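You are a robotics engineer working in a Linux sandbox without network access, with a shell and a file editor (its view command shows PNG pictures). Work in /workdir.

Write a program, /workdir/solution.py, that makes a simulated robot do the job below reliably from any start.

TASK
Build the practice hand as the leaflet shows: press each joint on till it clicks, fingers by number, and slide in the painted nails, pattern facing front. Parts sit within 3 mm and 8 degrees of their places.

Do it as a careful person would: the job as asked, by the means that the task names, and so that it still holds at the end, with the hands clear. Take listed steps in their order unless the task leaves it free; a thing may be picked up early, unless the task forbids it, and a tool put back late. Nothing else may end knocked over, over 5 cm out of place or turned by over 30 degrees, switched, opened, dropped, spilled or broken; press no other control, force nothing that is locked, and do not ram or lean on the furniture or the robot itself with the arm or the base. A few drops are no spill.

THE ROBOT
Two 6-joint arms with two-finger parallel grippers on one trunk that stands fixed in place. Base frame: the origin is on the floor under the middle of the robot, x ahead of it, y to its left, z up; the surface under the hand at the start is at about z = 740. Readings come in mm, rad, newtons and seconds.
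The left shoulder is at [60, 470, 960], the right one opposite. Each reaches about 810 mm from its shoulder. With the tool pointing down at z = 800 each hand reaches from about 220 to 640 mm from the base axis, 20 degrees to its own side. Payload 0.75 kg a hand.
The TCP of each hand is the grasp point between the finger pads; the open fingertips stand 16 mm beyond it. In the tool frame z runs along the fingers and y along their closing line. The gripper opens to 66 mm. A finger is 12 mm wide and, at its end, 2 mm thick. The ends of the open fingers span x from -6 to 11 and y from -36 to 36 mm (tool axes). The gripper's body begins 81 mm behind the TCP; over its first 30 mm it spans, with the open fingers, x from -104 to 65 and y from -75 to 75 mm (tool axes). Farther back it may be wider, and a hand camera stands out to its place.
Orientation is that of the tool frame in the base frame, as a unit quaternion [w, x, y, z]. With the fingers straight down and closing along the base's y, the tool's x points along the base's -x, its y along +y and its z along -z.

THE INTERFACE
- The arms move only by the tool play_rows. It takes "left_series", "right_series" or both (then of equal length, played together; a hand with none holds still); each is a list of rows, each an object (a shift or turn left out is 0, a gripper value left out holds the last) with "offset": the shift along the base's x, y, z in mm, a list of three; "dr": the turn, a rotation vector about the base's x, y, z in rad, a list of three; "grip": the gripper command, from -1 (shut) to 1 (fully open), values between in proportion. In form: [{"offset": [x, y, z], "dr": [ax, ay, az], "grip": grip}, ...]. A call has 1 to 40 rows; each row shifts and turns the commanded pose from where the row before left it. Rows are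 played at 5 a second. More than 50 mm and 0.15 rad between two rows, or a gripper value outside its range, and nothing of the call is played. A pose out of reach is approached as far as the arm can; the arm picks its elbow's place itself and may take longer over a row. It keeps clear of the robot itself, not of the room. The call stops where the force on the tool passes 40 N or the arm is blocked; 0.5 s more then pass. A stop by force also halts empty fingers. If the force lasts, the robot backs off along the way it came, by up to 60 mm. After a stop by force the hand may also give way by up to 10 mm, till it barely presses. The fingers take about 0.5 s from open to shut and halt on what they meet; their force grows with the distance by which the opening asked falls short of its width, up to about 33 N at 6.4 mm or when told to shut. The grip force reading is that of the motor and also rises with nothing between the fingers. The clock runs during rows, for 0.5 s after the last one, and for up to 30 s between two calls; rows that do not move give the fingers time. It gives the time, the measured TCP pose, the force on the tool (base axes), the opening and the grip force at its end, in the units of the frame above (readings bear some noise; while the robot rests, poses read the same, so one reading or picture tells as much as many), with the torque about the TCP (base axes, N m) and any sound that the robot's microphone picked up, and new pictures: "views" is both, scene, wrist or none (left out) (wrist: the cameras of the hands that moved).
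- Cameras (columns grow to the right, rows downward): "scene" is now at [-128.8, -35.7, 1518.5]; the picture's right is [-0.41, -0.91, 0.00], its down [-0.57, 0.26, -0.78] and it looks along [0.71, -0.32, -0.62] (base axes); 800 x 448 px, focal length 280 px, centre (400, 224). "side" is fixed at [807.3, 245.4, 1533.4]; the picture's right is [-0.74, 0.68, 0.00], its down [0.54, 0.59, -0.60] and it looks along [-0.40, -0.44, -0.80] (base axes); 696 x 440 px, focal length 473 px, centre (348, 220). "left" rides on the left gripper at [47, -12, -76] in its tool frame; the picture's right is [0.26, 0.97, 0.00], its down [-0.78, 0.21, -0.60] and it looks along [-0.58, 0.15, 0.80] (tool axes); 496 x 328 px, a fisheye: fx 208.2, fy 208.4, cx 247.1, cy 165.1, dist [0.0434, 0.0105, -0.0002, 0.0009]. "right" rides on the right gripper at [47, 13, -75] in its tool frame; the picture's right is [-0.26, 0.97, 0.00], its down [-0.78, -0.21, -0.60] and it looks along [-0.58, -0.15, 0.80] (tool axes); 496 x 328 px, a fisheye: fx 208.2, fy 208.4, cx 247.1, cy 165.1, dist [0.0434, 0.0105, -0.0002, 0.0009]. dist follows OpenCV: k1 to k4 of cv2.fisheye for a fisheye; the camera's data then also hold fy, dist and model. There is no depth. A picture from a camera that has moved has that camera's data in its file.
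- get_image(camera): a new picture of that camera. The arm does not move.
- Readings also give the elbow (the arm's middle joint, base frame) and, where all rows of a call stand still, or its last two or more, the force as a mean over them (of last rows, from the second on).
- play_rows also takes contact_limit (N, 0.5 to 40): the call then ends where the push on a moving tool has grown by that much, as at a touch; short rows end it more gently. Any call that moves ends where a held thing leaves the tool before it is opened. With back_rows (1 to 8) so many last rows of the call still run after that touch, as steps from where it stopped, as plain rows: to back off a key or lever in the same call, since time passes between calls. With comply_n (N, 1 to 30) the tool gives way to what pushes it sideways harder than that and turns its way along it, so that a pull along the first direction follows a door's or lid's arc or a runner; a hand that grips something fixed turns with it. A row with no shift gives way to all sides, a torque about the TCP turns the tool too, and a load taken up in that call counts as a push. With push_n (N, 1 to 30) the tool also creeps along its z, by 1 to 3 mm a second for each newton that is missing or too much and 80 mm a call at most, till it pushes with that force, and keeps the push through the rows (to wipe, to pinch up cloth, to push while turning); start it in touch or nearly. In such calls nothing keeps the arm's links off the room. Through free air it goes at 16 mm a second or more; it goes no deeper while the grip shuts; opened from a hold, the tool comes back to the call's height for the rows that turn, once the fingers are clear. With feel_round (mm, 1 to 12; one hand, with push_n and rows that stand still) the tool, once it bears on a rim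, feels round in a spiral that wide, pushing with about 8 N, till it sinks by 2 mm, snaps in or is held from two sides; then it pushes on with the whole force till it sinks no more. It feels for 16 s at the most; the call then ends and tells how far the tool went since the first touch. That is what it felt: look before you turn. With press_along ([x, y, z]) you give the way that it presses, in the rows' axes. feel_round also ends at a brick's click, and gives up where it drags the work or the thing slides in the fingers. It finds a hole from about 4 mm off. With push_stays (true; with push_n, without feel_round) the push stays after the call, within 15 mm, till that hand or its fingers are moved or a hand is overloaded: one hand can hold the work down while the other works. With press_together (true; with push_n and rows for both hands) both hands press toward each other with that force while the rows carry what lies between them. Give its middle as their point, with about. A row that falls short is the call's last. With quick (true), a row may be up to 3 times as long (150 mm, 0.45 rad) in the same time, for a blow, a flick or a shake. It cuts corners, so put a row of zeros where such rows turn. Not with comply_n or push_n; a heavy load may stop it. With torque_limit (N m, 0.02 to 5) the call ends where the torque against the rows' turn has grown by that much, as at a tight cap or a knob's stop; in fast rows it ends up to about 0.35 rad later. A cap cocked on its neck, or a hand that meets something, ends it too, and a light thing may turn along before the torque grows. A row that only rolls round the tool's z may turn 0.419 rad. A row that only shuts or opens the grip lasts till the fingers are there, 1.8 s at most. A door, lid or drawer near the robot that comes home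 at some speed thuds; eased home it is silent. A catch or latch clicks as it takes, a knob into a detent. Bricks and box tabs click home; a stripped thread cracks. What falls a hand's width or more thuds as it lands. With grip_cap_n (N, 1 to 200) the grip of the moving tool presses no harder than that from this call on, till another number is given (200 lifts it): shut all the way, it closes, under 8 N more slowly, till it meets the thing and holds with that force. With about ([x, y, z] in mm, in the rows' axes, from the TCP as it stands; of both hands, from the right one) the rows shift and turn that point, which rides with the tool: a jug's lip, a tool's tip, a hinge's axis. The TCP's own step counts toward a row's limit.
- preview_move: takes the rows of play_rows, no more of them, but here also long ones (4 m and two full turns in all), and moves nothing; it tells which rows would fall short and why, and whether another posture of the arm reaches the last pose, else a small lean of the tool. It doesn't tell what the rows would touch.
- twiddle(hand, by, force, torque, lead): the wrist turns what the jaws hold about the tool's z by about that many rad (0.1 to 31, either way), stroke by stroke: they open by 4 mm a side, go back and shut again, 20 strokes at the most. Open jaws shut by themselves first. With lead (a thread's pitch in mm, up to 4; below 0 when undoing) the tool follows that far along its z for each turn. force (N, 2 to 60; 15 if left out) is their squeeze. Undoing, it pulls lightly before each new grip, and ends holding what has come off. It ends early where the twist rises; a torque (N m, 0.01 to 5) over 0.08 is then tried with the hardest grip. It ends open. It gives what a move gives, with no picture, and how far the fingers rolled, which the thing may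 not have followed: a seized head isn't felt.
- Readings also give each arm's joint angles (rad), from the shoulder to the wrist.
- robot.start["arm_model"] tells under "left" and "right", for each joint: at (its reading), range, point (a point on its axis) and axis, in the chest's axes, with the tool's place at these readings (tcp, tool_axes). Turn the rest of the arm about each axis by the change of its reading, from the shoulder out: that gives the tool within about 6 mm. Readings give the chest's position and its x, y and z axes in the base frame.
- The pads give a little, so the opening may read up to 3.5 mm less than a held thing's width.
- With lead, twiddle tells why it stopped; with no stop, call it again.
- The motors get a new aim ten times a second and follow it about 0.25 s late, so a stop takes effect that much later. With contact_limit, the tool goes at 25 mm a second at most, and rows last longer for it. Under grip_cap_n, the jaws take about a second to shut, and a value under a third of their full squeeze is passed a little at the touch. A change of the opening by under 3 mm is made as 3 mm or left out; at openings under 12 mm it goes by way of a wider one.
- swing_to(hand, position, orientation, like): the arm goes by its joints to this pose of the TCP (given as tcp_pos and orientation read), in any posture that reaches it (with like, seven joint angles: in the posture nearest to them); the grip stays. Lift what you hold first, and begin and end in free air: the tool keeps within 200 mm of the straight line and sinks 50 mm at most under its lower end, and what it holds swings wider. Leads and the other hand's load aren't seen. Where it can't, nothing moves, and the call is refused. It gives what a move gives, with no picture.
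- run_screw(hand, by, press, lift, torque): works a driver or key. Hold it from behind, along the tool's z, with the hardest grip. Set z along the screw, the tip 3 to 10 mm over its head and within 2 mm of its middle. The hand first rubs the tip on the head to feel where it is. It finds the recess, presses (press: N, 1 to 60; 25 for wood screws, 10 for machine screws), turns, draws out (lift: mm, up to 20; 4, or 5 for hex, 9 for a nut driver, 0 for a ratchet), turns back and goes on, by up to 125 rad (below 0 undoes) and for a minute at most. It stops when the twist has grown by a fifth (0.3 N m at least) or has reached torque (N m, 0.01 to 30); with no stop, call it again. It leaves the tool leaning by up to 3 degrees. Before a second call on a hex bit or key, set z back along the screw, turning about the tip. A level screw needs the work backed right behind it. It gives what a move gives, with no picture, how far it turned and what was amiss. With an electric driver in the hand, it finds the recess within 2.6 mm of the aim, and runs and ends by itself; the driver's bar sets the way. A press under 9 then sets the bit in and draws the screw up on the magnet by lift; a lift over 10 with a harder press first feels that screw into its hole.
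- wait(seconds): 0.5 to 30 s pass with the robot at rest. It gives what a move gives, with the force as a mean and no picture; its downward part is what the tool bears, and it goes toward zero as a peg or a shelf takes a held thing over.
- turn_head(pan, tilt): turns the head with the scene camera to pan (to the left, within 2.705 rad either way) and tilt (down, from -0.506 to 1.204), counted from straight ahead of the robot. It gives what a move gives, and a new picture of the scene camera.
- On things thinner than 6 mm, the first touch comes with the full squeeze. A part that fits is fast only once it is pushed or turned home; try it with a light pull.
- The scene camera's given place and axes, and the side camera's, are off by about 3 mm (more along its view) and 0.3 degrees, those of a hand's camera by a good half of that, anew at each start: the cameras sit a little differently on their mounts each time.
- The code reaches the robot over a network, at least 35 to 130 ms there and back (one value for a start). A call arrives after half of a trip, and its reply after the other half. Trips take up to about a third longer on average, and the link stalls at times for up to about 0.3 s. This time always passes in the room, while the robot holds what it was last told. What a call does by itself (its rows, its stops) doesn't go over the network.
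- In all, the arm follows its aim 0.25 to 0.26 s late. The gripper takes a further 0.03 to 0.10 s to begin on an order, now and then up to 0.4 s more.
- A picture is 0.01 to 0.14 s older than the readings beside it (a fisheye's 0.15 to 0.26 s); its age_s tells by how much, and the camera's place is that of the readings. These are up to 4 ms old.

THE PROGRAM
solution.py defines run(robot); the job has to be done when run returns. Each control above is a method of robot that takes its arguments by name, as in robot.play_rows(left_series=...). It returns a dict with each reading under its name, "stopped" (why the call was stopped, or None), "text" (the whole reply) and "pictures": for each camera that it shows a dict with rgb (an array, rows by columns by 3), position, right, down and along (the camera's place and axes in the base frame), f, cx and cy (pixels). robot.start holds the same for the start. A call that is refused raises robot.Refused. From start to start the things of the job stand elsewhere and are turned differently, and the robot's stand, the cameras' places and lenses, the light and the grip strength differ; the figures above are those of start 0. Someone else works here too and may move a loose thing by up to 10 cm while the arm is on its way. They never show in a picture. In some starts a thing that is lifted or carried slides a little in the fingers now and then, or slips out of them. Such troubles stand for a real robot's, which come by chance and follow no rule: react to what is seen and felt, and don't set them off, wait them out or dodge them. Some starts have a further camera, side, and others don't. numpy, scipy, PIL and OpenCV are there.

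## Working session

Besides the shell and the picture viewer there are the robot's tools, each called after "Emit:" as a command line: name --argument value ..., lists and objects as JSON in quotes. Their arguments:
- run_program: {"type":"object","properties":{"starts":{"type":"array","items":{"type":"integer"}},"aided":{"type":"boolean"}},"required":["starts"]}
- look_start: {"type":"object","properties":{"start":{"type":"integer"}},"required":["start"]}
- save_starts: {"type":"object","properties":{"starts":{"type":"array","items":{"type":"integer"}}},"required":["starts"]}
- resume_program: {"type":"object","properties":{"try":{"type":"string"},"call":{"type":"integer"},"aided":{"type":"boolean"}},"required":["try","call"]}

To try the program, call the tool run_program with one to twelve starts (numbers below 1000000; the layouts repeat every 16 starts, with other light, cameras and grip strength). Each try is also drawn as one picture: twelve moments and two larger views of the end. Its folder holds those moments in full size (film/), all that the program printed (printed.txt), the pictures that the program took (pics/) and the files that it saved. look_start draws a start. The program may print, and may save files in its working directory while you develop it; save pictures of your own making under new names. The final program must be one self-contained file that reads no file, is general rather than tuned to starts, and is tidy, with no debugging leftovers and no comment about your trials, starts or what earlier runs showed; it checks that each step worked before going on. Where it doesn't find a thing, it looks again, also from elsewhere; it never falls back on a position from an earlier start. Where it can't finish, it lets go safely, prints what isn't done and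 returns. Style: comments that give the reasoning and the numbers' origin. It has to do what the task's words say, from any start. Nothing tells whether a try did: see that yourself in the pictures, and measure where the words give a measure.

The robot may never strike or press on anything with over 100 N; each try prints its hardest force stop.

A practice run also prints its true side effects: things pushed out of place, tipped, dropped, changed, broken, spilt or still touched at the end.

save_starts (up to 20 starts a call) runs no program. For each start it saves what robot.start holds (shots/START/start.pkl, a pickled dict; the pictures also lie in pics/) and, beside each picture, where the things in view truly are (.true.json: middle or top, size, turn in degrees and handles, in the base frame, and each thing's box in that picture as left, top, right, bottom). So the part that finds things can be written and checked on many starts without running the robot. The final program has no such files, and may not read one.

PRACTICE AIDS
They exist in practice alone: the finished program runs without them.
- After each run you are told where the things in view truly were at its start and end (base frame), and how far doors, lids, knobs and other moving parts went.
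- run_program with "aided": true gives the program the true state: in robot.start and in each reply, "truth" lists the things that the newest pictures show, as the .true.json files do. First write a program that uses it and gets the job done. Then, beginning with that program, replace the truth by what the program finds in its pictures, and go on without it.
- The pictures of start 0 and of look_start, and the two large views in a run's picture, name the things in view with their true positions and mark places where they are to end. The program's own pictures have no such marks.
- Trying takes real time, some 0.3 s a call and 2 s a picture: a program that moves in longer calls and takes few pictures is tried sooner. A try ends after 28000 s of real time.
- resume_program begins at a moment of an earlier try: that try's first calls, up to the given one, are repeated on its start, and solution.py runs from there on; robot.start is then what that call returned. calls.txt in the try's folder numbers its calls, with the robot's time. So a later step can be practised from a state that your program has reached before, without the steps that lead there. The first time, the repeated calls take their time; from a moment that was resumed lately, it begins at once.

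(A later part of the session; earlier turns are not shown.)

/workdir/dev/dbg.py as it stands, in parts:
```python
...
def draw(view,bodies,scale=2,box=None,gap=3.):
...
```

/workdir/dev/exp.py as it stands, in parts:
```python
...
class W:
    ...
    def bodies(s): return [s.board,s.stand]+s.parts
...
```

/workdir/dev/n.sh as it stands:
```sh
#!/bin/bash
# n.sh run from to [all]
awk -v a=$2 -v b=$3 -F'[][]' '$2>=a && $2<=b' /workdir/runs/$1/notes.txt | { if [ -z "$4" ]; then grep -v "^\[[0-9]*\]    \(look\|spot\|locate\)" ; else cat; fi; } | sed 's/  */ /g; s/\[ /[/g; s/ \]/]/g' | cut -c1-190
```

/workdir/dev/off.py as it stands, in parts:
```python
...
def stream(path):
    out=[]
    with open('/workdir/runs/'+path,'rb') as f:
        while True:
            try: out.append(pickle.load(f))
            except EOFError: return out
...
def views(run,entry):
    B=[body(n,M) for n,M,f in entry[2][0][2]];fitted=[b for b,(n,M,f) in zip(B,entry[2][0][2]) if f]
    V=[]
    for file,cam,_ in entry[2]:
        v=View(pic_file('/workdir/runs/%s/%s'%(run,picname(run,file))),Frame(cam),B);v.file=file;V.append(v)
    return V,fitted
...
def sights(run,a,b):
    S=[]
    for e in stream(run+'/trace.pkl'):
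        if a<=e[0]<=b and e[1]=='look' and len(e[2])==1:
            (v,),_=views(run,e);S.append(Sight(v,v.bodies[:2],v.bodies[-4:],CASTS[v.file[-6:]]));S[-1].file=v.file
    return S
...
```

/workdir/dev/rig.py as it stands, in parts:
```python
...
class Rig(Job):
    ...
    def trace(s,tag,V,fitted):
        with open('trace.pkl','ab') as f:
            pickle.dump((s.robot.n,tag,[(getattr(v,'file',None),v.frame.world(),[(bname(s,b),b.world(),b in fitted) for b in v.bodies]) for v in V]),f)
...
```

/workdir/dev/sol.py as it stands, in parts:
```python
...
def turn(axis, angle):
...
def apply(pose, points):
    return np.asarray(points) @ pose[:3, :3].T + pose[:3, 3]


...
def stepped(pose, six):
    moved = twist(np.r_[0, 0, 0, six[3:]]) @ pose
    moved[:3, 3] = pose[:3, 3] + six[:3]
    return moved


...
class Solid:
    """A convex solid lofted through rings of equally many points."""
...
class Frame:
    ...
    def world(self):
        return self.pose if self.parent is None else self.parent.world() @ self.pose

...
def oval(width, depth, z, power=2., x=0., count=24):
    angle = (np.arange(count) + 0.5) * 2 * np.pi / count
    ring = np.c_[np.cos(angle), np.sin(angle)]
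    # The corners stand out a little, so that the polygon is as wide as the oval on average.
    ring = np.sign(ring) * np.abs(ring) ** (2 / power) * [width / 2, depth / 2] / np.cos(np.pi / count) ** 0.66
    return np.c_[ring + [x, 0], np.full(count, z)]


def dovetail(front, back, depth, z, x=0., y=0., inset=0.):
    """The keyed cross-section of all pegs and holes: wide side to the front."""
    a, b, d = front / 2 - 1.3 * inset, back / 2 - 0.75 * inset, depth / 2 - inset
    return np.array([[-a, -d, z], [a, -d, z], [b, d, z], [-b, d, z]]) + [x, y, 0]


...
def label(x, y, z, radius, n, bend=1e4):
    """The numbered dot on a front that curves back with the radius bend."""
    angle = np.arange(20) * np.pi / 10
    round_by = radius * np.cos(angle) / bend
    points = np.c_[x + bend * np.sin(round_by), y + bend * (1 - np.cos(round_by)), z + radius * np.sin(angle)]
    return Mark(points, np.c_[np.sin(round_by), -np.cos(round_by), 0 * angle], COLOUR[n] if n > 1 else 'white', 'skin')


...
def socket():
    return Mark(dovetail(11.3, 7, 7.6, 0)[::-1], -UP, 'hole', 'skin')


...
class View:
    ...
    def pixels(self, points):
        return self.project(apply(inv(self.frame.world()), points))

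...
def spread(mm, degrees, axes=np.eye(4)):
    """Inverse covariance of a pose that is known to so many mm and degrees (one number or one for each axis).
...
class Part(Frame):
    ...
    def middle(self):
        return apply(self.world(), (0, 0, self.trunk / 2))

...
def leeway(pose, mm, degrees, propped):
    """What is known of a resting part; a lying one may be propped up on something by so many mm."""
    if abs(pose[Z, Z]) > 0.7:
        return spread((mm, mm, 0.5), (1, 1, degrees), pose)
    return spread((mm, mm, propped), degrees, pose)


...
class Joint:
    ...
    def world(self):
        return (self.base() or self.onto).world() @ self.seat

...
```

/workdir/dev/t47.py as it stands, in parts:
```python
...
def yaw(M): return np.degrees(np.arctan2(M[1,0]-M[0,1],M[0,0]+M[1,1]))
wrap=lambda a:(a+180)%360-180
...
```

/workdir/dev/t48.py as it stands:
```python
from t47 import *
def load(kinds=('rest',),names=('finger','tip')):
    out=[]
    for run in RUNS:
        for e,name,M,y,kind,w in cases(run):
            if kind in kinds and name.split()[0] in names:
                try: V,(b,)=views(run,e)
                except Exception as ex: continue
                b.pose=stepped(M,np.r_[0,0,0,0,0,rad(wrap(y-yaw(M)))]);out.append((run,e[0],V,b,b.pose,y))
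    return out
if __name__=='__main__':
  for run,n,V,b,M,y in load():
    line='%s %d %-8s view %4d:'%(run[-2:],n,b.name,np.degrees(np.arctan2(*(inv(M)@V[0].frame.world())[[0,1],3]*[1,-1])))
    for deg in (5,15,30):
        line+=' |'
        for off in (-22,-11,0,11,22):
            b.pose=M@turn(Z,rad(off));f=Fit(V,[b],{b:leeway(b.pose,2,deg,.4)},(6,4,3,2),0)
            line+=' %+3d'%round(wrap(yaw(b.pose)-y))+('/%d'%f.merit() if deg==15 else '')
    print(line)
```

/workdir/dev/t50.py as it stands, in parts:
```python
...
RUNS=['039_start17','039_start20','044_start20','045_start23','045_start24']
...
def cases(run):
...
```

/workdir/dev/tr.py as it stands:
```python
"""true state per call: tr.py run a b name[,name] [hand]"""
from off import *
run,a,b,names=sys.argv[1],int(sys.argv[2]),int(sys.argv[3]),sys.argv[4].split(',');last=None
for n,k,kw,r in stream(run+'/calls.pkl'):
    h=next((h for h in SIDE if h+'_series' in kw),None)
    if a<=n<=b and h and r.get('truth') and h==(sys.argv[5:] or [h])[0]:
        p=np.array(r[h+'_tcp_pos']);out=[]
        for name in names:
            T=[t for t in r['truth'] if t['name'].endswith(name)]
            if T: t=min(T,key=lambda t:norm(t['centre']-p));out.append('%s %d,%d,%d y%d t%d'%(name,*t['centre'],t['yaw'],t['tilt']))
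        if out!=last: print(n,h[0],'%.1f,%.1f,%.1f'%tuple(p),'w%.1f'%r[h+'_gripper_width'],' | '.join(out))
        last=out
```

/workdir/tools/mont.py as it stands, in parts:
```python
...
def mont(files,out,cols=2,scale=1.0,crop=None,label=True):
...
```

```bash
cd /workdir; dev/n.sh 045_start24 661 1200 | grep -v "\] to \|watch\|in hand" | cut -c1-125; dev/n.sh 045_start24 1060 1080 | cut -c1-100
```

```text
[661] on tip 1 [0.4 0.1 0.3 0.1 -0.2 -1.6] click
[664] ===== tip 5 t=1291
[664] tip [557.9 -279.1 757.1] right 2.7 az-24 t52 [0. 9.4 20.7]
[672] gripped 18.2 [0. 0.2 -0.1 -0.2 0.3 0.4] [-3.4 -2.9 2.3]
[679] put [-0.5 0.3 0.7 -0.5 0.6 -0.5] [-4.3 -3.8 3.4] at [390. -60. 757.6] az89 t38H
[681] tip [390. -60. 757.6] right 0.2 az-15 t37 [0.2 -0.1 20.1]
[688] gripped 16.7 [1.3 -1.3 -0.2 -0.9 0.4 0.9] [1.7 3. 0.]
[696] miss [3.9 -1.9 3.3 -0. -0.2 -0.2]
[707] check [-0.1 0.5 0. -0.5 1.2 -1.4]
[716] TEXT ['heard: snap'] None
[717] on tip 5 [0.6 0. 0.8 1.1 0.7 1.] click
[720] ===== tip 2 t=1402
[720] tip [390. 40. 757.6] left 0.7 az-105 t45 [-1. -0.3 20.]
[728] gripped 17.1 [0.4 -0.6 0.9 -0.1 -0. -0.3] [-2.8 1.9 1.6]
[736] miss [-0. 1.5 0.9 0.7 -0.5 2.]
[739] miss [0.7 0.8 0.4 0.5 0. 0.1]
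[748] check [-0.2 0.1 -0.5 1.8 0.3 -0.6]
[757] bear 6.0 [0.3 0.1 6.4] [-3.9 3.8 6.] [2.1 0.6 -0.6]
[758] bear 12.0 [0.4 0.1 6.1] [2.4 -0.8 13.5] [2.2 0.3 -0.7]
[759] bear 18.0 [0.4 0.5 4.4] [4.3 -4.2 19.4] [2.7 0.3 -1.1]
[760] bear 24.0 [0.5 0.4 3.6] [5.2 -4. 24.3] [2.7 0.2 -1.3]
[761] TEXT ['heard: snap'] None
[761] bear 29.0 [-0.8 0.1 -0.8] [0.8 -0.6 25.7] [2.3 -0.1 -1.2]
[762] on tip 2 [-0.9 -0.5 -0.3 0.1 -1.9 0.5] click
[765] ===== tip 4 t=1481
[765] tip [685.8 -198.6 749.2] right 8.1 az5 t40 [5.3 12.4 18.1] makeshift
[776] gripped 35.3 [-0.8 0.8 -0.1 0.2 0.1 0.8] [4.5 2.3 1.1]
[783] put [-0. 0.5 -0.2 -0.2 0.8 0.2] [-3.8 -3. 4.6] at [390. -160. 748.8] az87 t37 lying
[785] tip [390. -160. 748.8] right 3.4 az0 t45 [0. 10.3 19.3]
[792] gripped 18.2 [0.3 0. -0. 0.2 -0.4 0.2] [-2.7 -5. 2.5]
[795] TEXT ['stopped in row 12 (right hand): the held thing left the tool; the commanded pose is now the measured one'] stopp
[795] TROUBLE the right hand was stopped: stopped in row 12 (right hand): the held thing left the tool; the commanded pose is
[797] ===== tip 4 t=1554
[805] found tip [272.8 -144.4 748.6] lying
[805] tip [272.8 -144.4 748.6] right 3.4 az138 t51 [-0. -9.4 20.7]
[812] gripped 18.2 [0.1 0.8 0.1 0.3 -0.4 0.5] [-2.7 -2.2 1.9]
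[819] put [-0.5 2.3 1.1 0.1 -0.3 0.6] [-1.8 1.8 7.3] at [390. -60. 757.6] az1 t34H
[821] tip [390. -60. 757.6] right 1.0 az89 t52 [1.8 -0. 19.8]
[828] gripped 16.7 [-2. -0. -1.1 0.9 -0.5 -0.1] [-0.2 -1.4 3.9]
[836] TROUBLE the tip is not in the jaws as it was
[838] ===== tip 4 t=1644
[845] miss [0.7 -0.5 3.6 2.5 -0. -0.4]
[848] miss [-0.8 0.2 -1.3 0.2 0.1 0.2]
[856] check [1.1 -1. 0.6 -1. -0.2 -0.3]
[865] bear 6.0 [-0.2 0.2 6.3] [-4.8 -2. 7.2] [-2.1 0.2 -0.5]
[866] bear 12.0 [-0.3 0.2 6.2] [-2.2 -2.1 14.7] [-2.1 -0.2 -0.5]
[867] bear 18.0 [-0.2 0.3 5.2] [0.3 -1.2 19.2] [-2.2 -0.4 -0.3]
[868] bear 24.0 [-0.2 0.3 4.7] [3.8 1.2 23.3] [-2.5 -0.5 -0.3]
[869] TEXT ['heard: snap'] None
[869] bear 29.0 [-0.4 0. -0.1] [6.9 3.5 26.2] [-2.5 -0.9 -0.1]
[870] on tip 4 [-0.6 0.1 -0.1 -0.1 1.6 0.5] click
[873] ===== tip 3 t=1704
[873] tip [514.1 49.5 756.4] left 5.3 az-103 t45H [0. 5.3 30.3]
[886] gripped 17.9 [-0.8 0.3 -0.1 0.8 2.7 0.1] [1.2 -0.9 3.]
[893] put [1.9 -2.5 3.7 -0.7 -0.5 0.] [-5.6 4. 2.] at [345. 40. 757.6] az-147 t45
[895] tip [345. 40. 757.6] right 1.5 az120 t52 [1.8 -0. 19.8]
[903] gripped 16.7 [-0. -0.2 0.8 0.2 0.1 0.5] [-3.5 -2.8 3.4]
[911] miss [2.7 -3.2 3.7 2.3 -1. -1.6]
[914] miss [-1.2 0.5 0.1 -0.4 0.5 0.9]
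[922] check [1.4 -1.1 0. 0.1 0.6 -0.2]
[931] bear 6.0 [-0.5 -0.2 6.2] [-6.5 -2.8 6.9] [-1. 0.8 -0.6]
[932] bear 12.0 [-0.7 -0. 6.1] [-2.4 -1.4 13.] [-1. 0.7 -0.6]
[933] bear 18.0 [-1. 0.3 4.8] [3.4 0.9 19.5] [-1.1 0.4 -0.2]
[934] bear 24.0 [-0.5 0.2 3.8] [5.6 1.2 25.7] [-1.4 0.4 -0.3]
[935] TEXT ['heard: snap'] None
[935] bear 29.0 [-0.6 -0.1 -0.1] [-1.6 -0.2 25.8] [-1.4 0.1 -0.1]
[936] on tip 3 [-0.8 0. -0. 0.5 0.5 0.3] click
[939] ===== nail 1 t=1838
[939] nail 1 [602.3 -239.3 768.8] right 6.6 az90 t52 [5.7 -0. 40.9]
[947] gripped 1.1 [-0.6 0.5 0.4 0.3 -1.3 0.4] [2.8 1.1 2.1]
[955] miss [-0.8 2.6 1.9 0.7 0.3 0.5]
[962] check [-0.1 0.1 -1. -1.1 0.9 0.6]
[970] seat [0.2 -0.3 -0.7] [2.3 1.3 4.4]
[971] on nail 3 [0.6 -0.4 -0.6 1.2 1.4 -0.6] meanwhile
[974] nail 1 [534.2 -35.7 958.6] left 1.2 az-87 t68 [-8. 0. 39.]
[983] gripped 1.1 [0.5 -0.5 2.1 0.8 1.4 0.] [-1.4 1.1 0.5]
[991] miss [-0.1 -0.3 0.5 0.6 -0.7 0.9]
[998] check [0.6 0.1 -0.2 -0.2 -1.1 0.7]
[1005] seat [0.4 0.1 -0.5] [0.2 1.2 6.4]
[1006] on nail 1 [0.4 0.2 -0.3 -1.3 0. -0.8]
[1009] ===== nail 2 t=1965
[1009] nail 2 [602.8 -319.3 768.8] right 9.4 az90 t30 [2. -0. 42.4]
[1017] gripped 1.1 [0. -0.1 -0.5 -0.1 0.3 0.7] [4.4 -0.7 4.2]
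[1025] miss [2.8 2.4 3.1 -0.9 -0.6 -0.1]
[1032] check [0.3 0.4 -0.5 -0.8 -0.6 -0.]
[1039] seat [0.2 -0.3 0.1] [-7.6 -2.2 5.8]
[1040] on nail [0.4 0.6 0.3 -0.6 0.9 -0.2] meanwhile
[1043] nail 2 [602.3 -239.3 768.8] right 2.6 az90 t52 [5.7 -0. 40.9]
[1051] gripped 1.1 [-0.3 -0.2 -1.1 0.7 -0.5 -0.4] [4.5 -0.9 3.4]
[1059] miss [-0.3 -1.4 0.6 0.8 0.2 3.3]
[1062] miss [-1.3 1. 0.7 -0.4 -0.4 0.4]
[1068] check [0.1 1.5 0.5 -0.4 -0.7 -1.6]
[1075] seat [0.1 0.1 -0.5] [9. 3.6 4.8]
[1076] on nail 2 [1.3 -0.1 -0.1 -0.4 0.5 1.4]
[1079] ===== nail 4 t=2093
[1079] nail 4 [601.8 -159.3 768.8] right 1.4 az90 t45 [4.6 -0. 41.5]
[1087] gripped 1.1 [0.2 -1.3 0.8 0.1 -0.5 0.9] [-11.8 -3.7 0.8]
[1095] miss [0.9 0.8 4.9 -0.2 0.1 0.3]
[1101] check [0.9 -0.8 -0.6 -0.2 0.3 0.]
[1109] seat [-0.3 -0.2 -0.4] [5.4 2.8 5.4]
[1110] on nail 4 [0.1 -0.3 -0.4 0.6 0.5 -0.1]
[1113] ===== nail 3 t=2154
[1113] nail 3 [602.1 -199.3 768.8] right 1.7 az90 t52 [5.7 -0. 40.9]
[1121] gripped 1.1 [-0.3 -0.2 -1.1 0.3 -0.2 1.] [-9.4 -0.8 1.9]
[1129] miss [-0.6 1.2 2.3 0. -0.3 -0.2]
[1135] check [0.4 0.7 0.3 -0.7 0.3 -1.]
[1144] seat [0.2 -0.4 -0.6] [2.3 2.1 4.6]
[1145] on nail 3 [0.5 -0.3 0.2 0.6 1.1 1.1]
[1148] ===== nail 5 t=2216
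[1148] nail 5 [602.6 -279.3 768.8] right 0.6 az90 t45 [4.6 -0. 41.5]
[1156] gripped 1.1 [0.1 0.2 0.4 0.1 -0.1 0.6] [-7.3 -0.2 2.6]
[1164] miss [0.4 2.5 0.4 1.6 0.1 3.6]
[1167] miss [-0.6 -1. 0.5 -0.2 -0.2 -1.1]
[1174] check [-0.5 1. 1. -0.6 -0.1 -0.4]
[1181] seat [0.4 -0.2 -0.3] [1.6 0.8 7.8]
[1182] on nail 5 [0.6 -0.1 -0.3 0.5 0.8 0.2]
[1062] miss [-1.3 1. 0.7 -0.4 -0.4 0.4]
[1068] check [0.1 1.5 0.5 -0.4 -0.7 -1.6]
[1069] to 13.0 [-0.4 -0.9 11.9] [6.4 3.1 0.1] owed 0.0
[1070] to 9.9 [-0.2 -0.1 9.3] [4.1 3. 2.6] owed 0.0
[1071] to 7.3 [-0.2 0.1 9.1] [0.4 0.6 0.6] owed 1.8
[1072] to 7.1 [0.9 0.2 3.4] [2.5 1.7 0.2] owed 0.0
[1073] to 0.0 [0.2 0.3 2.5] [5.2 2.6 0.7] owed 2.5
[1074] to 0.0 [0.3 -0. -0.] [8.5 3.6 1.5] owed 2.5
[1075] seat [0.1 0.1 -0.5] [9. 3.6 4.8]
[1076] on nail 2 [1.3 -0.1 -0.1 -0.4 0.5 1.4]
[1079] ===== nail 4 t=2093
[1079] nail 4 [601.8 -159.3 768.8] right 1.4 az90 t45 [4.6 -0. 41.5]
```

```bash
cd /workdir; cat > dev/t53.py <<'EOF'
from t48 import *
I=[]
for run,n,V,b,M,y in load(('rest','held'),('finger',)):
    v=V[0];az=np.degrees(np.arctan2(*(inv(M)@v.frame.world())[[0,1],3]*[1,-1]))
    d=norm((inv(M)@v.frame.world())[:3,3])
    if d>105: continue
    b.pose=M;Fit(V,[b],{b:spread((2,2,.5),(1,1,.01),M)},(4,3,2));M=b.pose
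    f=Fit(V,[b],{b:leeway(b.pose,2,20,.4)},(6,4,3,2),0);err=wrap(yaw(b.pose)-y);b.pose=M
    u=v.pixels(apply(M,[(0,0,b.trunk*.7)]))[0];z=48
    im=draw(v,[b],3.4,(u[0]-z,u[1]-z*1.2,u[0]+z,u[1]+z*1.2),3.);cv2.putText(im,'%s %d %s az%d e%+d'%(run[-2:],n,b.name[-1],az,round(err)),(2,14),0,.55,(0,255,255),1);I.append((az,im))
I.sort(key=lambda t:t[0]);print(len(I));I=[i for a,i in I]
mont([cv2.resize(I[k],(326,390)) for k in np.linspace(0,len(I)-1,15).astype(int)],'v/a.png',5)
EOF
python dev/t53.py
```

```text
17
```

View /workdir/v/a.png

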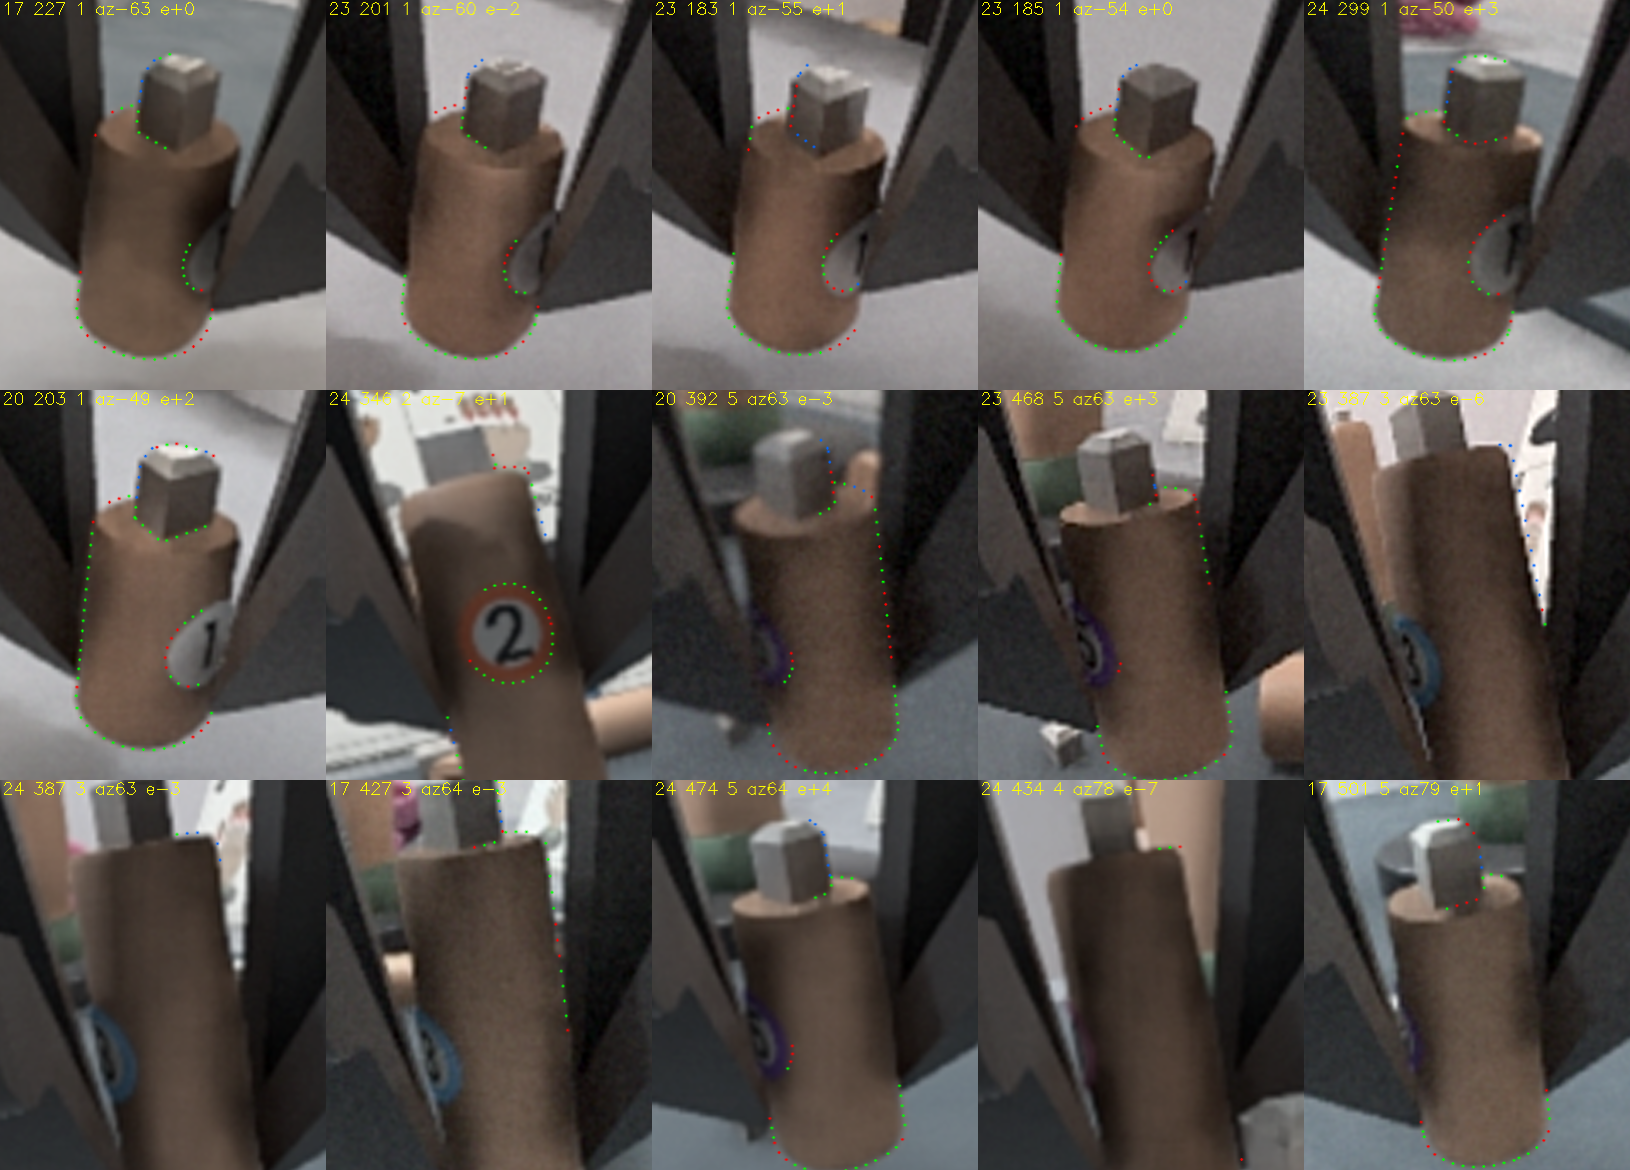

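```bash
cd /workdir; cat > dev/t54.py <<'EOF'
"""yaw of round parts at the joint, from wrong starts"""
from t50 import *
import t48
CACHE='/tmp/joint.pkl'
def data():
    out=[];last=None
    for run in RUNS:
        for n,V,F,part,base,a,b in cases(run):
            if part.name.split()[0] not in('finger','tip'): continue
            e=wrap(yaw(part.world())-a[0]['yaw'])
            if abs(e)>30 or (run,part.name,n//25)==last: continue
            last=(run,part.name,n//25)
            part.pose=stepped(part.pose,np.r_[0,0,0,0,0,-rad(e)]);out.append(('joint',run,n,V,part,part.pose,a[0]['yaw'],V[0].bodies[-1].pose))
    for run,n,V,b,M,y in t48.load(('rest',)): out.append(('rest',run,n,V,b,M,y,None))
    return out
def prior(pose,tool,deg):
    if tool is None: return leeway(pose,2,20,.4)
    return np.linalg.inv(np.linalg.inv(spread((1.5,.5,1.5),(4,5,4),inv(tool)@pose))+np.diag([0,0,0,0,0,rad(deg)**2]))
def reshape(b,shapes): b.shapes=shapes;b.solids=[s for s in shapes if isinstance(s,Solid)]
def errs(D,shape,deg=8,offs=(-10,0,10)):
    E=[]
    for kind,run,n,V,b,M,y,tool in D:
        if shape: reshape(b,shape(b))
        row=[]
        for off in offs:
            b.pose=M@turn(Z,rad(off));Fit(V,[b],{b:prior(b.pose,tool,deg)},(6,4,3,2));row.append(wrap(yaw(b.pose)-y))
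        E.append(row)
    return np.array(E)
def az(v,M): return np.degrees(np.arctan2(*(inv(M)@v.frame.world())[[0,1],3]*[1,-1]))
if __name__=='__main__':
    D=data();A=errs(D,None,0);B=errs(D,None,8)
    for d,a,b in zip(D,A,B): print(d[0],d[1][-2:],d[2],d[4].name,'az',[int(az(v,d[5])) for v in d[3]],a.round(),b.round())
EOF
time python dev/t54.py | sed 's/  */ /g; s/\. / /g; s/\.\]/]/g' | awk '{printf "%s;   ", $0; if (NR%2==0) print ""}'
```

```text
joint 17 233 finger 1 az [68, -63] [-10 2 6] [-3 2 4];   joint 17 255 finger 1 az [68, -63] [-9 1 6] [-3 2 3];   
joint 17 275 finger 1 az [71, -63] [-8 2 5] [1 3 4];   joint 17 305 finger 1 az [67, -62] [-10 1 6] [-0 2 3];   
joint 17 344 finger 1 az [79, -50] [-10 3 9] [3 4 8];   joint 17 352 finger 1 az [72, -51] [-9 3 8] [-5 6 8];   
joint 17 388 finger 2 az [-84, -6] [-4 0 5] [-1 0 2];   joint 17 407 finger 2 az [-85, -7] [-4 -0 5] [-1 -0 1];   
joint 17 433 finger 3 az [-57, 64] [-9 1 10] [-9 2 11];   joint 17 470 finger 4 az [-29, 80] [-9 -1 10] [-7 -2 12];   
joint 17 480 finger 4 az [-29, 79] [-9 0 10] [-5 2 11];   joint 20 209 finger 1 az [83, -48] [-8 2 5] [2 2 3];   
joint 20 225 finger 1 az [84, -49] [-5 1 5] [0 1 3];   joint 20 255 finger 2 az [-29, 78] [-10 0 9] [-8 1 11];   
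joint 20 314 finger 3 az [-61, 60] [-10 0 10] [-9 1 9];   joint 20 336 finger 3 az [-60, 61] [-10 0 10] [-10 3 9];   
joint 20 362 finger 4 az [-28, 79] [-10 1 10] [-9 3 10];   joint 20 398 finger 5 az [-28, 63] [-10 -2 6] [-9 -3 -1];   
joint 20 405 finger 5 az [-28, 64] [-10 -2 8] [-9 -3 -1];   joint 20 432 tip az [-79, -5] [-9 -0 10] [-8 -2 10];   
joint 20 454 tip az [-86, -5] [-9 1 10] [-8 4 10];   joint 20 450 tip az [53, -49] [-8 0 8] [-3 1 3];   
joint 20 532 tip az [-54, 67] [-9 -0 10] [-8 -0 10];   joint 20 604 tip az [-68, 56] [-7 0 8] [-3 1 3];   
joint 20 683 tip az [-24, 82] [-10 -0 9] [-8 -1 7];   joint 20 725 tip az [-28, 82] [-10 -0 10] [-8 -1 11];   
joint 23 207 finger 1 az [72, -59] [-10 1 6] [-4 2 3];   joint 23 227 finger 1 az [70, -59] [-9 2 6] [-4 2 4];   
joint 23 254 finger 1 az [70, -61] [-9 0 7] [-6 1 3];   joint 23 277 finger 1 az [71, -59] [-6 -0 6] [-2 -0 2];   
joint 23 306 finger 1 az [57, -58] [-8 1 6] [1 2 2];   joint 23 328 finger 1 az [63, -53] [-9 1 6] [-0 1 3];   
joint 23 353 finger 2 az [-83, -8] [-8 1 4] [0 1 2];   joint 23 393 finger 3 az [-56, 63] [-6 0 7] [-1 0 2];   
joint 23 402 finger 3 az [-55, 63] [-6 0 9] [-1 0 2];   joint 23 434 finger 4 az [-28, 78] [-10 0 10] [-10 3 10];   
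joint 23 474 finger 5 az [-26, 64] [-10 -1 10] [-9 -2 -1];   joint 23 481 finger 5 az [-27, 63] [-10 -0 10] [-9 0 10];   
joint 23 532 tip az [52, -35] [-8 1 9] [-4 1 6];   joint 23 593 tip az [41, -46] [-8 0 9] [-4 1 5];   
joint 23 610 tip az [40, -47] [-8 1 9] [-4 2 6];   joint 24 305 finger 1 az [66, -52] [-7 2 6] [2 3 4];   
joint 24 352 finger 2 az [-81, -7] [-7 0 4] [-0 0 2];   joint 24 393 finger 3 az [-56, 65] [-7 0 9] [-1 1 6];   
joint 24 404 finger 3 az [-56, 64] [-8 0 9] [-5 0 6];   joint 24 440 finger 4 az [-27, 80] [-8 -1 10] [-4 -2 4];   
joint 24 480 finger 5 az [-27, 65] [-9 -1 9] [-8 -1 1];   joint 24 554 tip az [50, -53] [-9 -0 9] [-8 -1 6];   
joint 24 628 tip az [50, -53] [-8 -0 8] [-3 -0 4];   joint 24 696 tip az [-72, 66] [-9 -0 9] [-6 -1 7];   
joint 24 707 tip az [-72, 67] [-8 1 9] [-5 1 7];   joint 24 736 tip az [47, -70] [-9 1 10] [-7 2 9];   
joint 24 845 tip az [-25, 82] [-9 0 10] [-8 1 9];   joint 24 856 tip az [-24, 82] [-9 0 10] [-8 1 8];   
joint 24 911 tip az [-24, 83] [-9 1 10] [-8 2 9];   rest 17 220 finger 1 az [-67] [4 5 5] [4 5 5];   
rest 17 371 finger 2 az [-7] [-1 -1 -0] [-1 -1 -0];   rest 17 420 finger 3 az [67] [-4 -4 -3] [-4 -4 -3];   
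rest 17 453 finger 4 az [79] [-4 -4 -3] [-4 -4 -3];   rest 17 494 finger 5 az [79] [-4 -4 -4] [-4 -4 -4];   
rest 20 196 finger 1 az [-44] [3 3 3] [3 3 3];   rest 20 239 finger 2 az [80] [-2 -2 -2] [-2 -2 -2];   
rest 20 241 finger 2 az [80] [-4 -4 -4] [-4 -4 -4];   rest 20 292 finger 3 az [16] [-1 -1 -0] [-1 -1 -0];   
rest 20 294 finger 3 az [64] [-4 -4 -4] [-4 -4 -4];   rest 20 349 finger 4 az [77] [-4 -4 -3] [-4 -4 -3];   
rest 20 385 finger 5 az [62] [-3 -2 -2] [-3 -2 -2];   rest 20 419 tip az [-8] [-5 4 5] [-5 4 5];   
rest 20 419 tip az [-134] [-1 -1 -1] [-1 -1 -1];   rest 20 591 tip az [51] [2 2 2] [2 2 2];   
rest 20 670 tip az [83] [0 1 1] [0 1 1];   rest 20 712 tip az [78] [0 0 0] [0 0 0];   
rest 23 176 finger 1 az [-55] [5 5 6] [5 5 6];   rest 23 192 finger 1 az [93] [-6 -5 -5] [-6 -5 -5];   
rest 23 194 finger 1 az [-67] [3 4 4] [3 4 4];   rest 23 340 finger 2 az [-8] [0 1 1] [0 1 1];   
rest 23 380 finger 3 az [65] [-4 -4 -4] [-4 -4 -4];   rest 23 421 finger 4 az [79] [-5 -5 -5] [-5 -5 -5];   
rest 23 461 finger 5 az [64] [-3 -3 -3] [-3 -3 -3];   rest 23 519 tip az [-32] [-0 0 0] [-0 0 0];   
rest 23 580 tip az [-28] [-0 -0 0] [-0 -0 0];   rest 23 669 tip az [-39] [-1 -1 -1] [-1 -1 -1];   
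rest 24 292 finger 1 az [-53] [3 3 3] [3 3 3];   rest 24 339 finger 2 az [-7] [-1 -0 -0] [-1 -0 -0];   
rest 24 380 finger 3 az [66] [-4 -4 -4] [-4 -4 -4];   rest 24 424 finger 4 az [80] [-4 -4 -4] [-4 -4 -4];   
rest 24 426 finger 4 az [79] [-4 -4 -4] [-4 -4 -4];   rest 24 467 finger 5 az [66] [-2 -2 -2] [-2 -2 -2];   
rest 24 541 tip az [-49] [-1 -1 -0] [-1 -1 -0];   rest 24 615 tip az [-48] [-2 -2 -2] [-2 -2 -2];   
rest 24 683 tip az [66] [0 1 1] [0 1 1];   rest 24 723 tip az [-66] [-1 -1 -1] [-1 -1 -1];   
rest 24 823 tip az [81] [3 3 3] [3 3 3];   rest 24 898 tip az [82] [2 2 2] [2 2 2];   
real	0m26.316s
user	0m25.089s
sys	0m0.517s
```

```bash
cd /workdir; cat > dev/t55.py <<'EOF'
from t54 import *
D=[('rest',run,n,V,b,M,y,None) for run,n,V,b,M,y in t48.load(('rest',),('finger',))]
A=np.array([az(d[3][0],d[5]) for d in D])
def make(r=6,y=-8.8,bend=9,inner=0,w=18.7,dp=18,pw=2.15,pegs=(9,5.1,6.4),py=0,f=.54):
    def shape(b):
        n=b.number;L=FINGER_LENGTH[n]
        pg=Solid([dovetail(*pegs,L+up,0,py,inset) for up,inset in((0,0),(7.2,0),(9,.9))],'white')
        S=[Solid([oval(w,dp,0,pw),oval(w-.8,dp-1.2,L,pw)],'skin'),pg,socket(),label(0,y,f*L,r,n,bend)]
        if inner and n>1:
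            m=label(0,y,f*L,inner,n,bend);m.inner,m.outer=INK['white'],INK[COLOUR[n]];S.append(m)
        return S
    return shape
def score(**k):
    sh=make(**k);E=[];H=0;T=0
    for kind,run,n,V,b,M,y,tool in D:
        reshape(b,sh(b));b.pose=M;f=Fit(V,[b],{b:leeway(M,2,20,.4)},(6,4,3,2));E.append(wrap(yaw(b.pose)-y));H+=f.hits.sum();T+=f.tried.sum()
    E=np.array(E);print(k,'rms %.2f'%np.sqrt((E**2).mean()),'left %.1f front %.1f right %.1f'%(E[A<-30].mean(),E[abs(A)<=30].mean(),E[A>30].mean()),'hits %d/%d'%(H,T))
score()
for r in(5.8,5.6,5.4): score(r=r)
for b in(9.6,10.5): score(bend=b)
for y in(-9.1,-9.4): score(y=y)
for inner in(4,4.3,4.6): score(inner=inner,r=5.7)
for py in(-.3,.3): score(py=py)
score(w=18.2);score(dp=17.5);score(pw=2);score(pw=2.4)
EOF
time python dev/t55.py
```

```text
{} rms 3.54 left 3.9 front -0.3 right -3.7 hits 1775/1990
{'r': 5.8} rms 2.59 left 2.9 front -0.4 right -2.5 hits 1719/1943
{'r': 5.6} rms 2.04 left 1.6 front -0.6 right -1.4 hits 1790/2037
{'r': 5.4} rms 2.13 left 0.4 front -1.2 right -0.4 hits 1773/2024
{'bend': 9.6} rms 3.03 left 3.5 front -0.3 right -3.0 hits 1753/1950
{'bend': 10.5} rms 2.29 left 2.9 front -0.3 right -2.1 hits 1745/1940
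{'y': -9.1} rms 1.96 left 2.1 front -0.1 right -1.7 hits 1790/2001
{'y': -9.4} rms 1.17 left 0.3 front 0.0 right 0.1 hits 1773/2009
{'inner': 4, 'r': 5.7} rms 2.58 left 2.2 front -0.3 right -2.7 hits 1832/2195
{'inner': 4.3, 'r': 5.7} rms 2.61 left 2.2 front -0.2 right -2.7 hits 1741/2192
{'inner': 4.6, 'r': 5.7} rms 2.55 left 2.2 front -1.0 right -2.5 hits 1730/2233
{'py': -0.3} rms 3.85 left 4.4 front -0.4 right -4.0 hits 1753/2023
{'py': 0.3} rms 3.55 left 3.5 front -0.1 right -3.7 hits 1766/2019
{'w': 18.2} rms 3.57 left 4.0 front 0.2 right -3.6 hits 1805/2040
{'dp': 17.5} rms 3.06 left 3.8 front -0.3 right -2.9 hits 1766/2001
{'pw': 2} rms 3.66 left 4.2 front -0.3 right -3.7 hits 1784/2004
{'pw': 2.4} rms 3.49 left 3.7 front -0.3 right -3.7 hits 1699/1938
real	0m11.183s
user	0m10.870s
sys	0m0.122s
```

```bash
cd /workdir; sed -i '/^score()/,$d' dev/t55.py; cat > dev/t56.py <<'EOF'
from t55 import *
for w,dp in((18.7,18),(18.3,17.6),(18.1,17.3)):
  for y,r,bend in((-9.4,6,9),(-9.2,6,9.4),(-9,6,9.4),(-9.2,5.9,9.2),(-9.3,6.1,9.6)): score(w=w,dp=dp,y=y,r=r,bend=bend)
for f in(.52,.55,.56): score(w=18.3,dp=17.6,y=-9.2,bend=9.4,f=f)
EOF
python dev/t56.py
```

```text
{'w': 18.7, 'dp': 18, 'y': -9.4, 'r': 6, 'bend': 9} rms 1.17 left 0.3 front 0.0 right 0.1 hits 1773/2009
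{'w': 18.7, 'dp': 18, 'y': -9.2, 'r': 6, 'bend': 9.4} rms 1.38 left 1.2 front 0.0 right -0.8 hits 1799/2016
{'w': 18.7, 'dp': 18, 'y': -9, 'r': 6, 'bend': 9.4} rms 2.18 left 2.4 front -0.2 right -2.0 hits 1748/1958
{'w': 18.7, 'dp': 18, 'y': -9.2, 'r': 5.9, 'bend': 9.2} rms 1.34 left 0.8 front 0.1 right -0.4 hits 1808/2031
{'w': 18.7, 'dp': 18, 'y': -9.3, 'r': 6.1, 'bend': 9.6} rms 1.09 left 0.9 front -0.3 right -0.4 hits 1794/2015
{'w': 18.3, 'dp': 17.6, 'y': -9.4, 'r': 6, 'bend': 9} rms 1.33 left 0.0 front 0.3 right 0.5 hits 1799/2056
{'w': 18.3, 'dp': 17.6, 'y': -9.2, 'r': 6, 'bend': 9.4} rms 1.32 left 0.8 front 0.2 right -0.3 hits 1803/2045
{'w': 18.3, 'dp': 17.6, 'y': -9, 'r': 6, 'bend': 9.4} rms 1.91 left 2.2 front 0.2 right -1.4 hits 1837/2054
{'w': 18.3, 'dp': 17.6, 'y': -9.2, 'r': 5.9, 'bend': 9.2} rms 1.35 left 0.4 front 0.3 right 0.0 hits 1785/2033
{'w': 18.3, 'dp': 17.6, 'y': -9.3, 'r': 6.1, 'bend': 9.6} rms 1.21 left 0.6 front 0.2 right 0.0 hits 1801/2042
{'w': 18.1, 'dp': 17.3, 'y': -9.4, 'r': 6, 'bend': 9} rms 1.42 left 0.1 front 0.4 right 0.7 hits 1782/2090
{'w': 18.1, 'dp': 17.3, 'y': -9.2, 'r': 6, 'bend': 9.4} rms 1.41 left 0.9 front 0.3 right 0.0 hits 1798/2076
{'w': 18.1, 'dp': 17.3, 'y': -9, 'r': 6, 'bend': 9.4} rms 1.92 left 2.4 front 0.3 right -1.1 hits 1841/2106
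{'w': 18.1, 'dp': 17.3, 'y': -9.2, 'r': 5.9, 'bend': 9.2} rms 1.40 left 0.5 front 0.4 right 0.2 hits 1799/2082
{'w': 18.1, 'dp': 17.3, 'y': -9.3, 'r': 6.1, 'bend': 9.6} rms 1.30 left 0.8 front 0.3 right 0.3 hits 1798/2088
{'w': 18.3, 'dp': 17.6, 'y': -9.2, 'bend': 9.4, 'f': 0.52} rms 1.42 left 0.4 front 0.3 right 0.3 hits 1660/2029
{'w': 18.3, 'dp': 17.6, 'y': -9.2, 'bend': 9.4, 'f': 0.55} rms 1.26 left 1.0 front -0.2 right -0.2 hits 1814/2046
{'w': 18.3, 'dp': 17.6, 'y': -9.2, 'bend': 9.4, 'f': 0.56} rms 1.34 left 1.0 front -0.2 right 0.1 hits 1832/2065
```

```bash
cd /workdir; grep -l "feel_round" dev/*.py dev/src_v1/* 2>/dev/null; grep -il "feel" runs/*/printed.txt runs/*/notes.txt 2>/dev/null | head; grep -ih "felt\|feel" runs/*/printed.txt 2>/dev/null | cut -c1-220 | head -20; ls runs | wc -l
```

```text
dev/x42.py
55
```

```bash
cd /workdir; cat dev/x42.py | head -40; ls runs | tr '\n' ' '; grep -l "feel_round" runs/*/calls.txt; for f in $(grep -l "feel_round" runs/*/calls.txt); do tail -25 $(dirname $f)/printed.txt | cut -c1-200; done
```

```text
from rig import *
def experiment(robot,path):
    job=resume(robot,path)
    try:
        joint=next(j for j in job.joints if j.name=='tip 3')
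        part=min([p for p in job.loose() if p.kind=='tip'],key=lambda p:norm(p.middle()[:2]-(538,-158)))
        plan=job.plan(part,joint);job.pick(part,plan);arm=job.holder(part)
        job.align(part,arm,joint)
        place=lambda:apply(inv(joint.world()),arm.at(part.pose[:3,3]))
        pads=apply(part.pose,(0,0,apply(inv(part.pose),(PAD_MIDDLE,0,8))[Z]))
        for off in ((2,0),(0,2),(0,-2),(-3,0),(0,3),(0,-3),(2.5,2.5)):
            log('#### off',off)
            arm.lower(part.pose[:3,3],apply(joint.world(),(*off,11)),.5)
            job.look_at_joint(part,arm,joint);log('seen',untwist(inv(joint.world())@part.world()))
            arm.brace()
            for f in (2,4,6):
                arm.bear(pads,-f*UP);log('bear',f,place(),arm.force)
                if place()[Z]<5: break
            else:
                arm.ease(pads);job.look_at_joint(part,arm,joint);log('seen',untwist(inv(joint.world())@part.world()))
                t=arm.reply['time_s']
                try: arm.play(STILL,push_n=8,feel_round=4,press_along=[0,0,-1])
                except Stopped: pass
                log('felt',place(),arm.force,arm.reply['time_s']-t);arm.aim=None;arm.slack=np.zeros(6)
                job.look_at_joint(part,arm,joint);log('seen',untwist(inv(joint.world())@part.world()))
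            if arm.aim is not None: arm.ease(pads)
            arm.glide(shift(z=22-place()[Z])@arm.tool.pose);job.look_at_joint(part,arm,joint)
            arm.glide(joint.world()@shift(*off,23)@inv(part.pose));job.look_at_joint(part,arm,joint)
            log('above',untwist(inv(joint.world())@part.world()),'stand',untwist(job.stand.pose)[[0,1,5]]*[1,1,57.3])
    except Exception: print(traceback.format_exc()[-900:])
002_start1 003_start4 004_start4 005_start4 005_start9 006_start4 007_start4 008_start4 009_start4 010_start4 011_start4 012_start4 013_start4 014_start4 014_start9 015_start4 016_start4 017_start4 018_start4 018_start9 019_start9 020_start4 021_start4 022_start4 023_start4 024_start4 025_start4 026_start4 027_start4 028_start4 029_start4 030_start4 031_start4 032_start4 033_start4 034_start4 035_start4 036_start14 036_start2 036_start6 036_start7 037_start3 037_start4 038_start3 038_start4 039_start17 039_start20 040_start20 041_start17 041_start20 042_start17 043_start20 044_start20 045_start23 045_start24 
```

```bash
cd /workdir; dev/n.sh 045_start23 612 680 all | grep -v "look [lr]" | cut -c1-170; python dev/tr.py 045_start23 625 655 tip,thumb | head
```

```text
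[612] REFUSED 2.0
[614] TEXT ['heard: pop'] None
[615] locate tip 38/52 [-0.3 -0.5 0.4 1. -0.4 1.1]
[618] put [-1.1 -2.8 3.6 -0.3 -0. -0.3] [-4.8 5.3 4.8] at [345. -60. 757.6] az-106 t39
[620] ===== tip 1 t=1209
[620] tip [638.2 -189. 757.3] right 7.9 az42 t20 [0.5 13.4 26.7] makeshift
[623] locate tip 58/62 [0.1 0. 0.4 0.9 -0. 2.4] [76, 46, -6, 6, 11, 34, 52, 39, 18, 41]
[625] locate tip 61/72 [-0. 0.1 0.2 0.3 -0.3 0.2] [74, 60, 3, 19, 43, 47, 49, 41, 37, 46]
[631] gripped 17.8 [0.9 -0.8 -0.2 0.7 -0.1 -0.1] [-1. -0.9 1.6]
[633] locate tip 18/77 FAILED [0.5 -0.4 -0.6 -0.7 3.4 -0.3] [-15, -40, -41, -21, -45, -54, -33, -36, -42, -32]
[633] locate tip 30/77 FAILED [-1.3 -10.4 3.5 3.9 0.9 2.7] [8, -23, -26, -19, -23, -20, -46]
[633] in hand [0.1 0. -0.2 0. 0.6 -0.]
[635] locate tip 19/78 FAILED [0.6 -0.4 -0.6 -0.7 2.7 0.1]
[635] locate tip 33/73 FAILED [-1.3 -9.5 3.3 5.8 1.2 4.6] [17, 17, 12, -3, -2, -31, -43]
[638] put [0.5 1.9 1.8 1.1 -0.7 -1.4] [1.3 -0.4 6.7] at [390. -160. 748.8] az-85 t23 lying
[640] tip [390. -160. 748.8] right 2.7 az120 t45 [0. 10.3 25.3]
[642] locate tip 52/73 [2.6 0.2 28.8 -171.7 0.7 -22.2] [8, -30, 31, -30, -31, -33, -35, -18, -26, -35]
[642] replan 0.0 inf [-3.1 23.7 -17.2 -159.8 -66.6 0.7]
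[642] tip [393.2 -151.4 751.1] right 2.8 az-76 t38 [-0. -10.3 25.3]
[644] locate tip 65/72 [0.5 -0. 34.5 177.4 -0.3 -1.1] [50, 40, 58, 49, 24, 11, 8, 15, 27, 15]
[644] replan 0.0 inf [3.5 -13.7 -21.2 171.4 45.9 -4.1]
[644] tip [393.7 -152.1 751.8] right 2.7 az105 t49 [0. 10.3 25.3]
[646] locate tip 59/79 [-1.3 0. 34.7 179.9 1.9 0.1] [36, -8, 39, 28, -19, -21, -17, 2, -17, -6]
[646] replan 0.0 inf [-5.8 16.4 -19.3 174.1 45.2 -2.]
[646] TROUBLE the tip looks different from every side
[648] ===== tip 1 t=1303
[648] tip [392.3 -151.9 751.8] right 3.1 az-75 t41 [-0. -10.3 25.3]
[650] locate tip 67/75 [1.2 0.1 34.8 -179.9 -3.1 0.2] [37, 46, 59, 46, 25, 12, -4, 16, 16, 15]
[650] replan 0.4 inf [4.4 -13.7 -21.7 -174.2 -45. 3.2]
[650] tip [393.6 -152. 751.7] right 2.7 az106 t49 [0. 10.3 25.3]
[652] locate tip 35/50 [-1.3 0.1 3.4 4.6 1.1 1.2] [40, -6, 35, 31, -8, -19, -13, -4, -11, -9]
[657] gripped 17.8 [0.7 -0.1 -0.9 0.1 1.1 0.2] [-2. -0.5 3.3]
[659] locate tip 10/25 FAILED [0. 1.2 -0.5 0.5 0.8 -1.2] [10, -10, -23, -14, -6, -16, -1, 0, -22, -12]
[659] locate tip 14/37 FAILED [0.1 -3.1 3.7 -2.9 0.8 0.4] [8, -6, -6, -1, -15, -12, -20]
[659] in hand [-0.9 0. -0.3 0. 0.4 -0.]
[661] locate tip 24/33 [0. -1. 0.1 -1.5 -1.1 0.8]
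[664] put [1.2 1.5 4.2 1. -0.7 -0.1] [-0.1 -0.5 5.4] at [345. 140. 757.6] az88 t43H
[666] tip [345. 140. 757.6] left 0.2 az-135 t37 [-0.2 -0.2 20.1]
[669] locate tip 59/61 [-2.2 -7.3 -0.2 0.9 0.2 -0.1] [79, 5, -23, -38, -16, -3, -13, -46, -15, 1]
[674] gripped 18.8 [-0.5 0.2 0. -0.1 0.5 0.6] [2.7 -2.3 -0.6]
[676] locate tip 44/45 [-0.7 -0.4 0.1 -0.9 0.8 0.9] [62, 38, -8, -9, 9, 34, 29, 37, 27, 34]
[676] in hand [0.4 0.3 -0.4 -0.5 1.6 -0.8]
[679] watch az59 t60 220.0
625 r 643.0,-188.6,800.9 w36.0 tip 639,-193,757 y164 t91 | thumb 380,-50,759 y-142 t0
631 r 644.4,-186.4,771.1 w17.8 tip 634,-193,757 y149 t92 | thumb 380,-50,759 y-142 t0
632 r 646.1,-187.2,792.5 w17.8 tip 636,-194,778 y148 t91 | thumb 380,-50,759 y-142 t0
633 r 646.3,-187.2,792.8 w17.8 tip 636,-194,779 y148 t91 | thumb 380,-50,759 y-142 t0
634 r 395.2,-173.0,787.1 w17.8 tip 394,-160,772 y16 t83 | thumb 380,-50,759 y-142 t0
636 r 395.3,-176.8,772.0 w17.8 tip 394,-163,757 y16 t86 | thumb 380,-50,759 y-142 t0
637 r 395.9,-174.9,768.3 w17.8 tip 396,-160,754 y15 t86 | thumb 380,-50,759 y-142 t0
638 r 395.2,-173.6,764.2 w17.8 tip 395,-160,750 y15 t87 | thumb 380,-50,759 y-142 t0
639 r 395.4,-173.3,764.0 w29.8 tip 395,-160,749 y15 t91 | thumb 380,-50,759 y-142 t0
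648 l 290.9,466.0,1053.9 w66.0 tip 391,34,758 y-136 t0 | thumb 380,-50,759 y-142 t0
```

```bash
cd /workdir; cat > dev/offc.py <<'EOF'
"""crops round the located part: offc.py run call... (last locate of each call)"""
from off import *
run=sys.argv[1];calls=list(map(int,sys.argv[2:]));E={}
for e in stream(run+'/trace.pkl'):
    if e[0] in calls and e[1]=='locate': E.setdefault(e[0],e)
I=[]
for n,e in E.items():
    V,(b,)=views(run,e)
    for v in V:
        u=v.pixels(b.middle()[None])[0];d=norm(b.middle()-v.frame.world()[:3,3]);z=min(150,int(max(b.length,45)*.75*208/d))
        im=cv2.resize(draw(v,[b],400/2/z,(u[0]-z,u[1]-z,u[0]+z,u[1]+z),2.5),(400,400));cv2.putText(im,'%d %s'%(n,b.name),(2,14),0,.55,(0,255,255),1);I.append(im)
mont(I,'/workdir/v/a.png',4)
EOF
python dev/offc.py 045_start23 625 633 642 644 646 650 652 659
```

```text
(no output)
```

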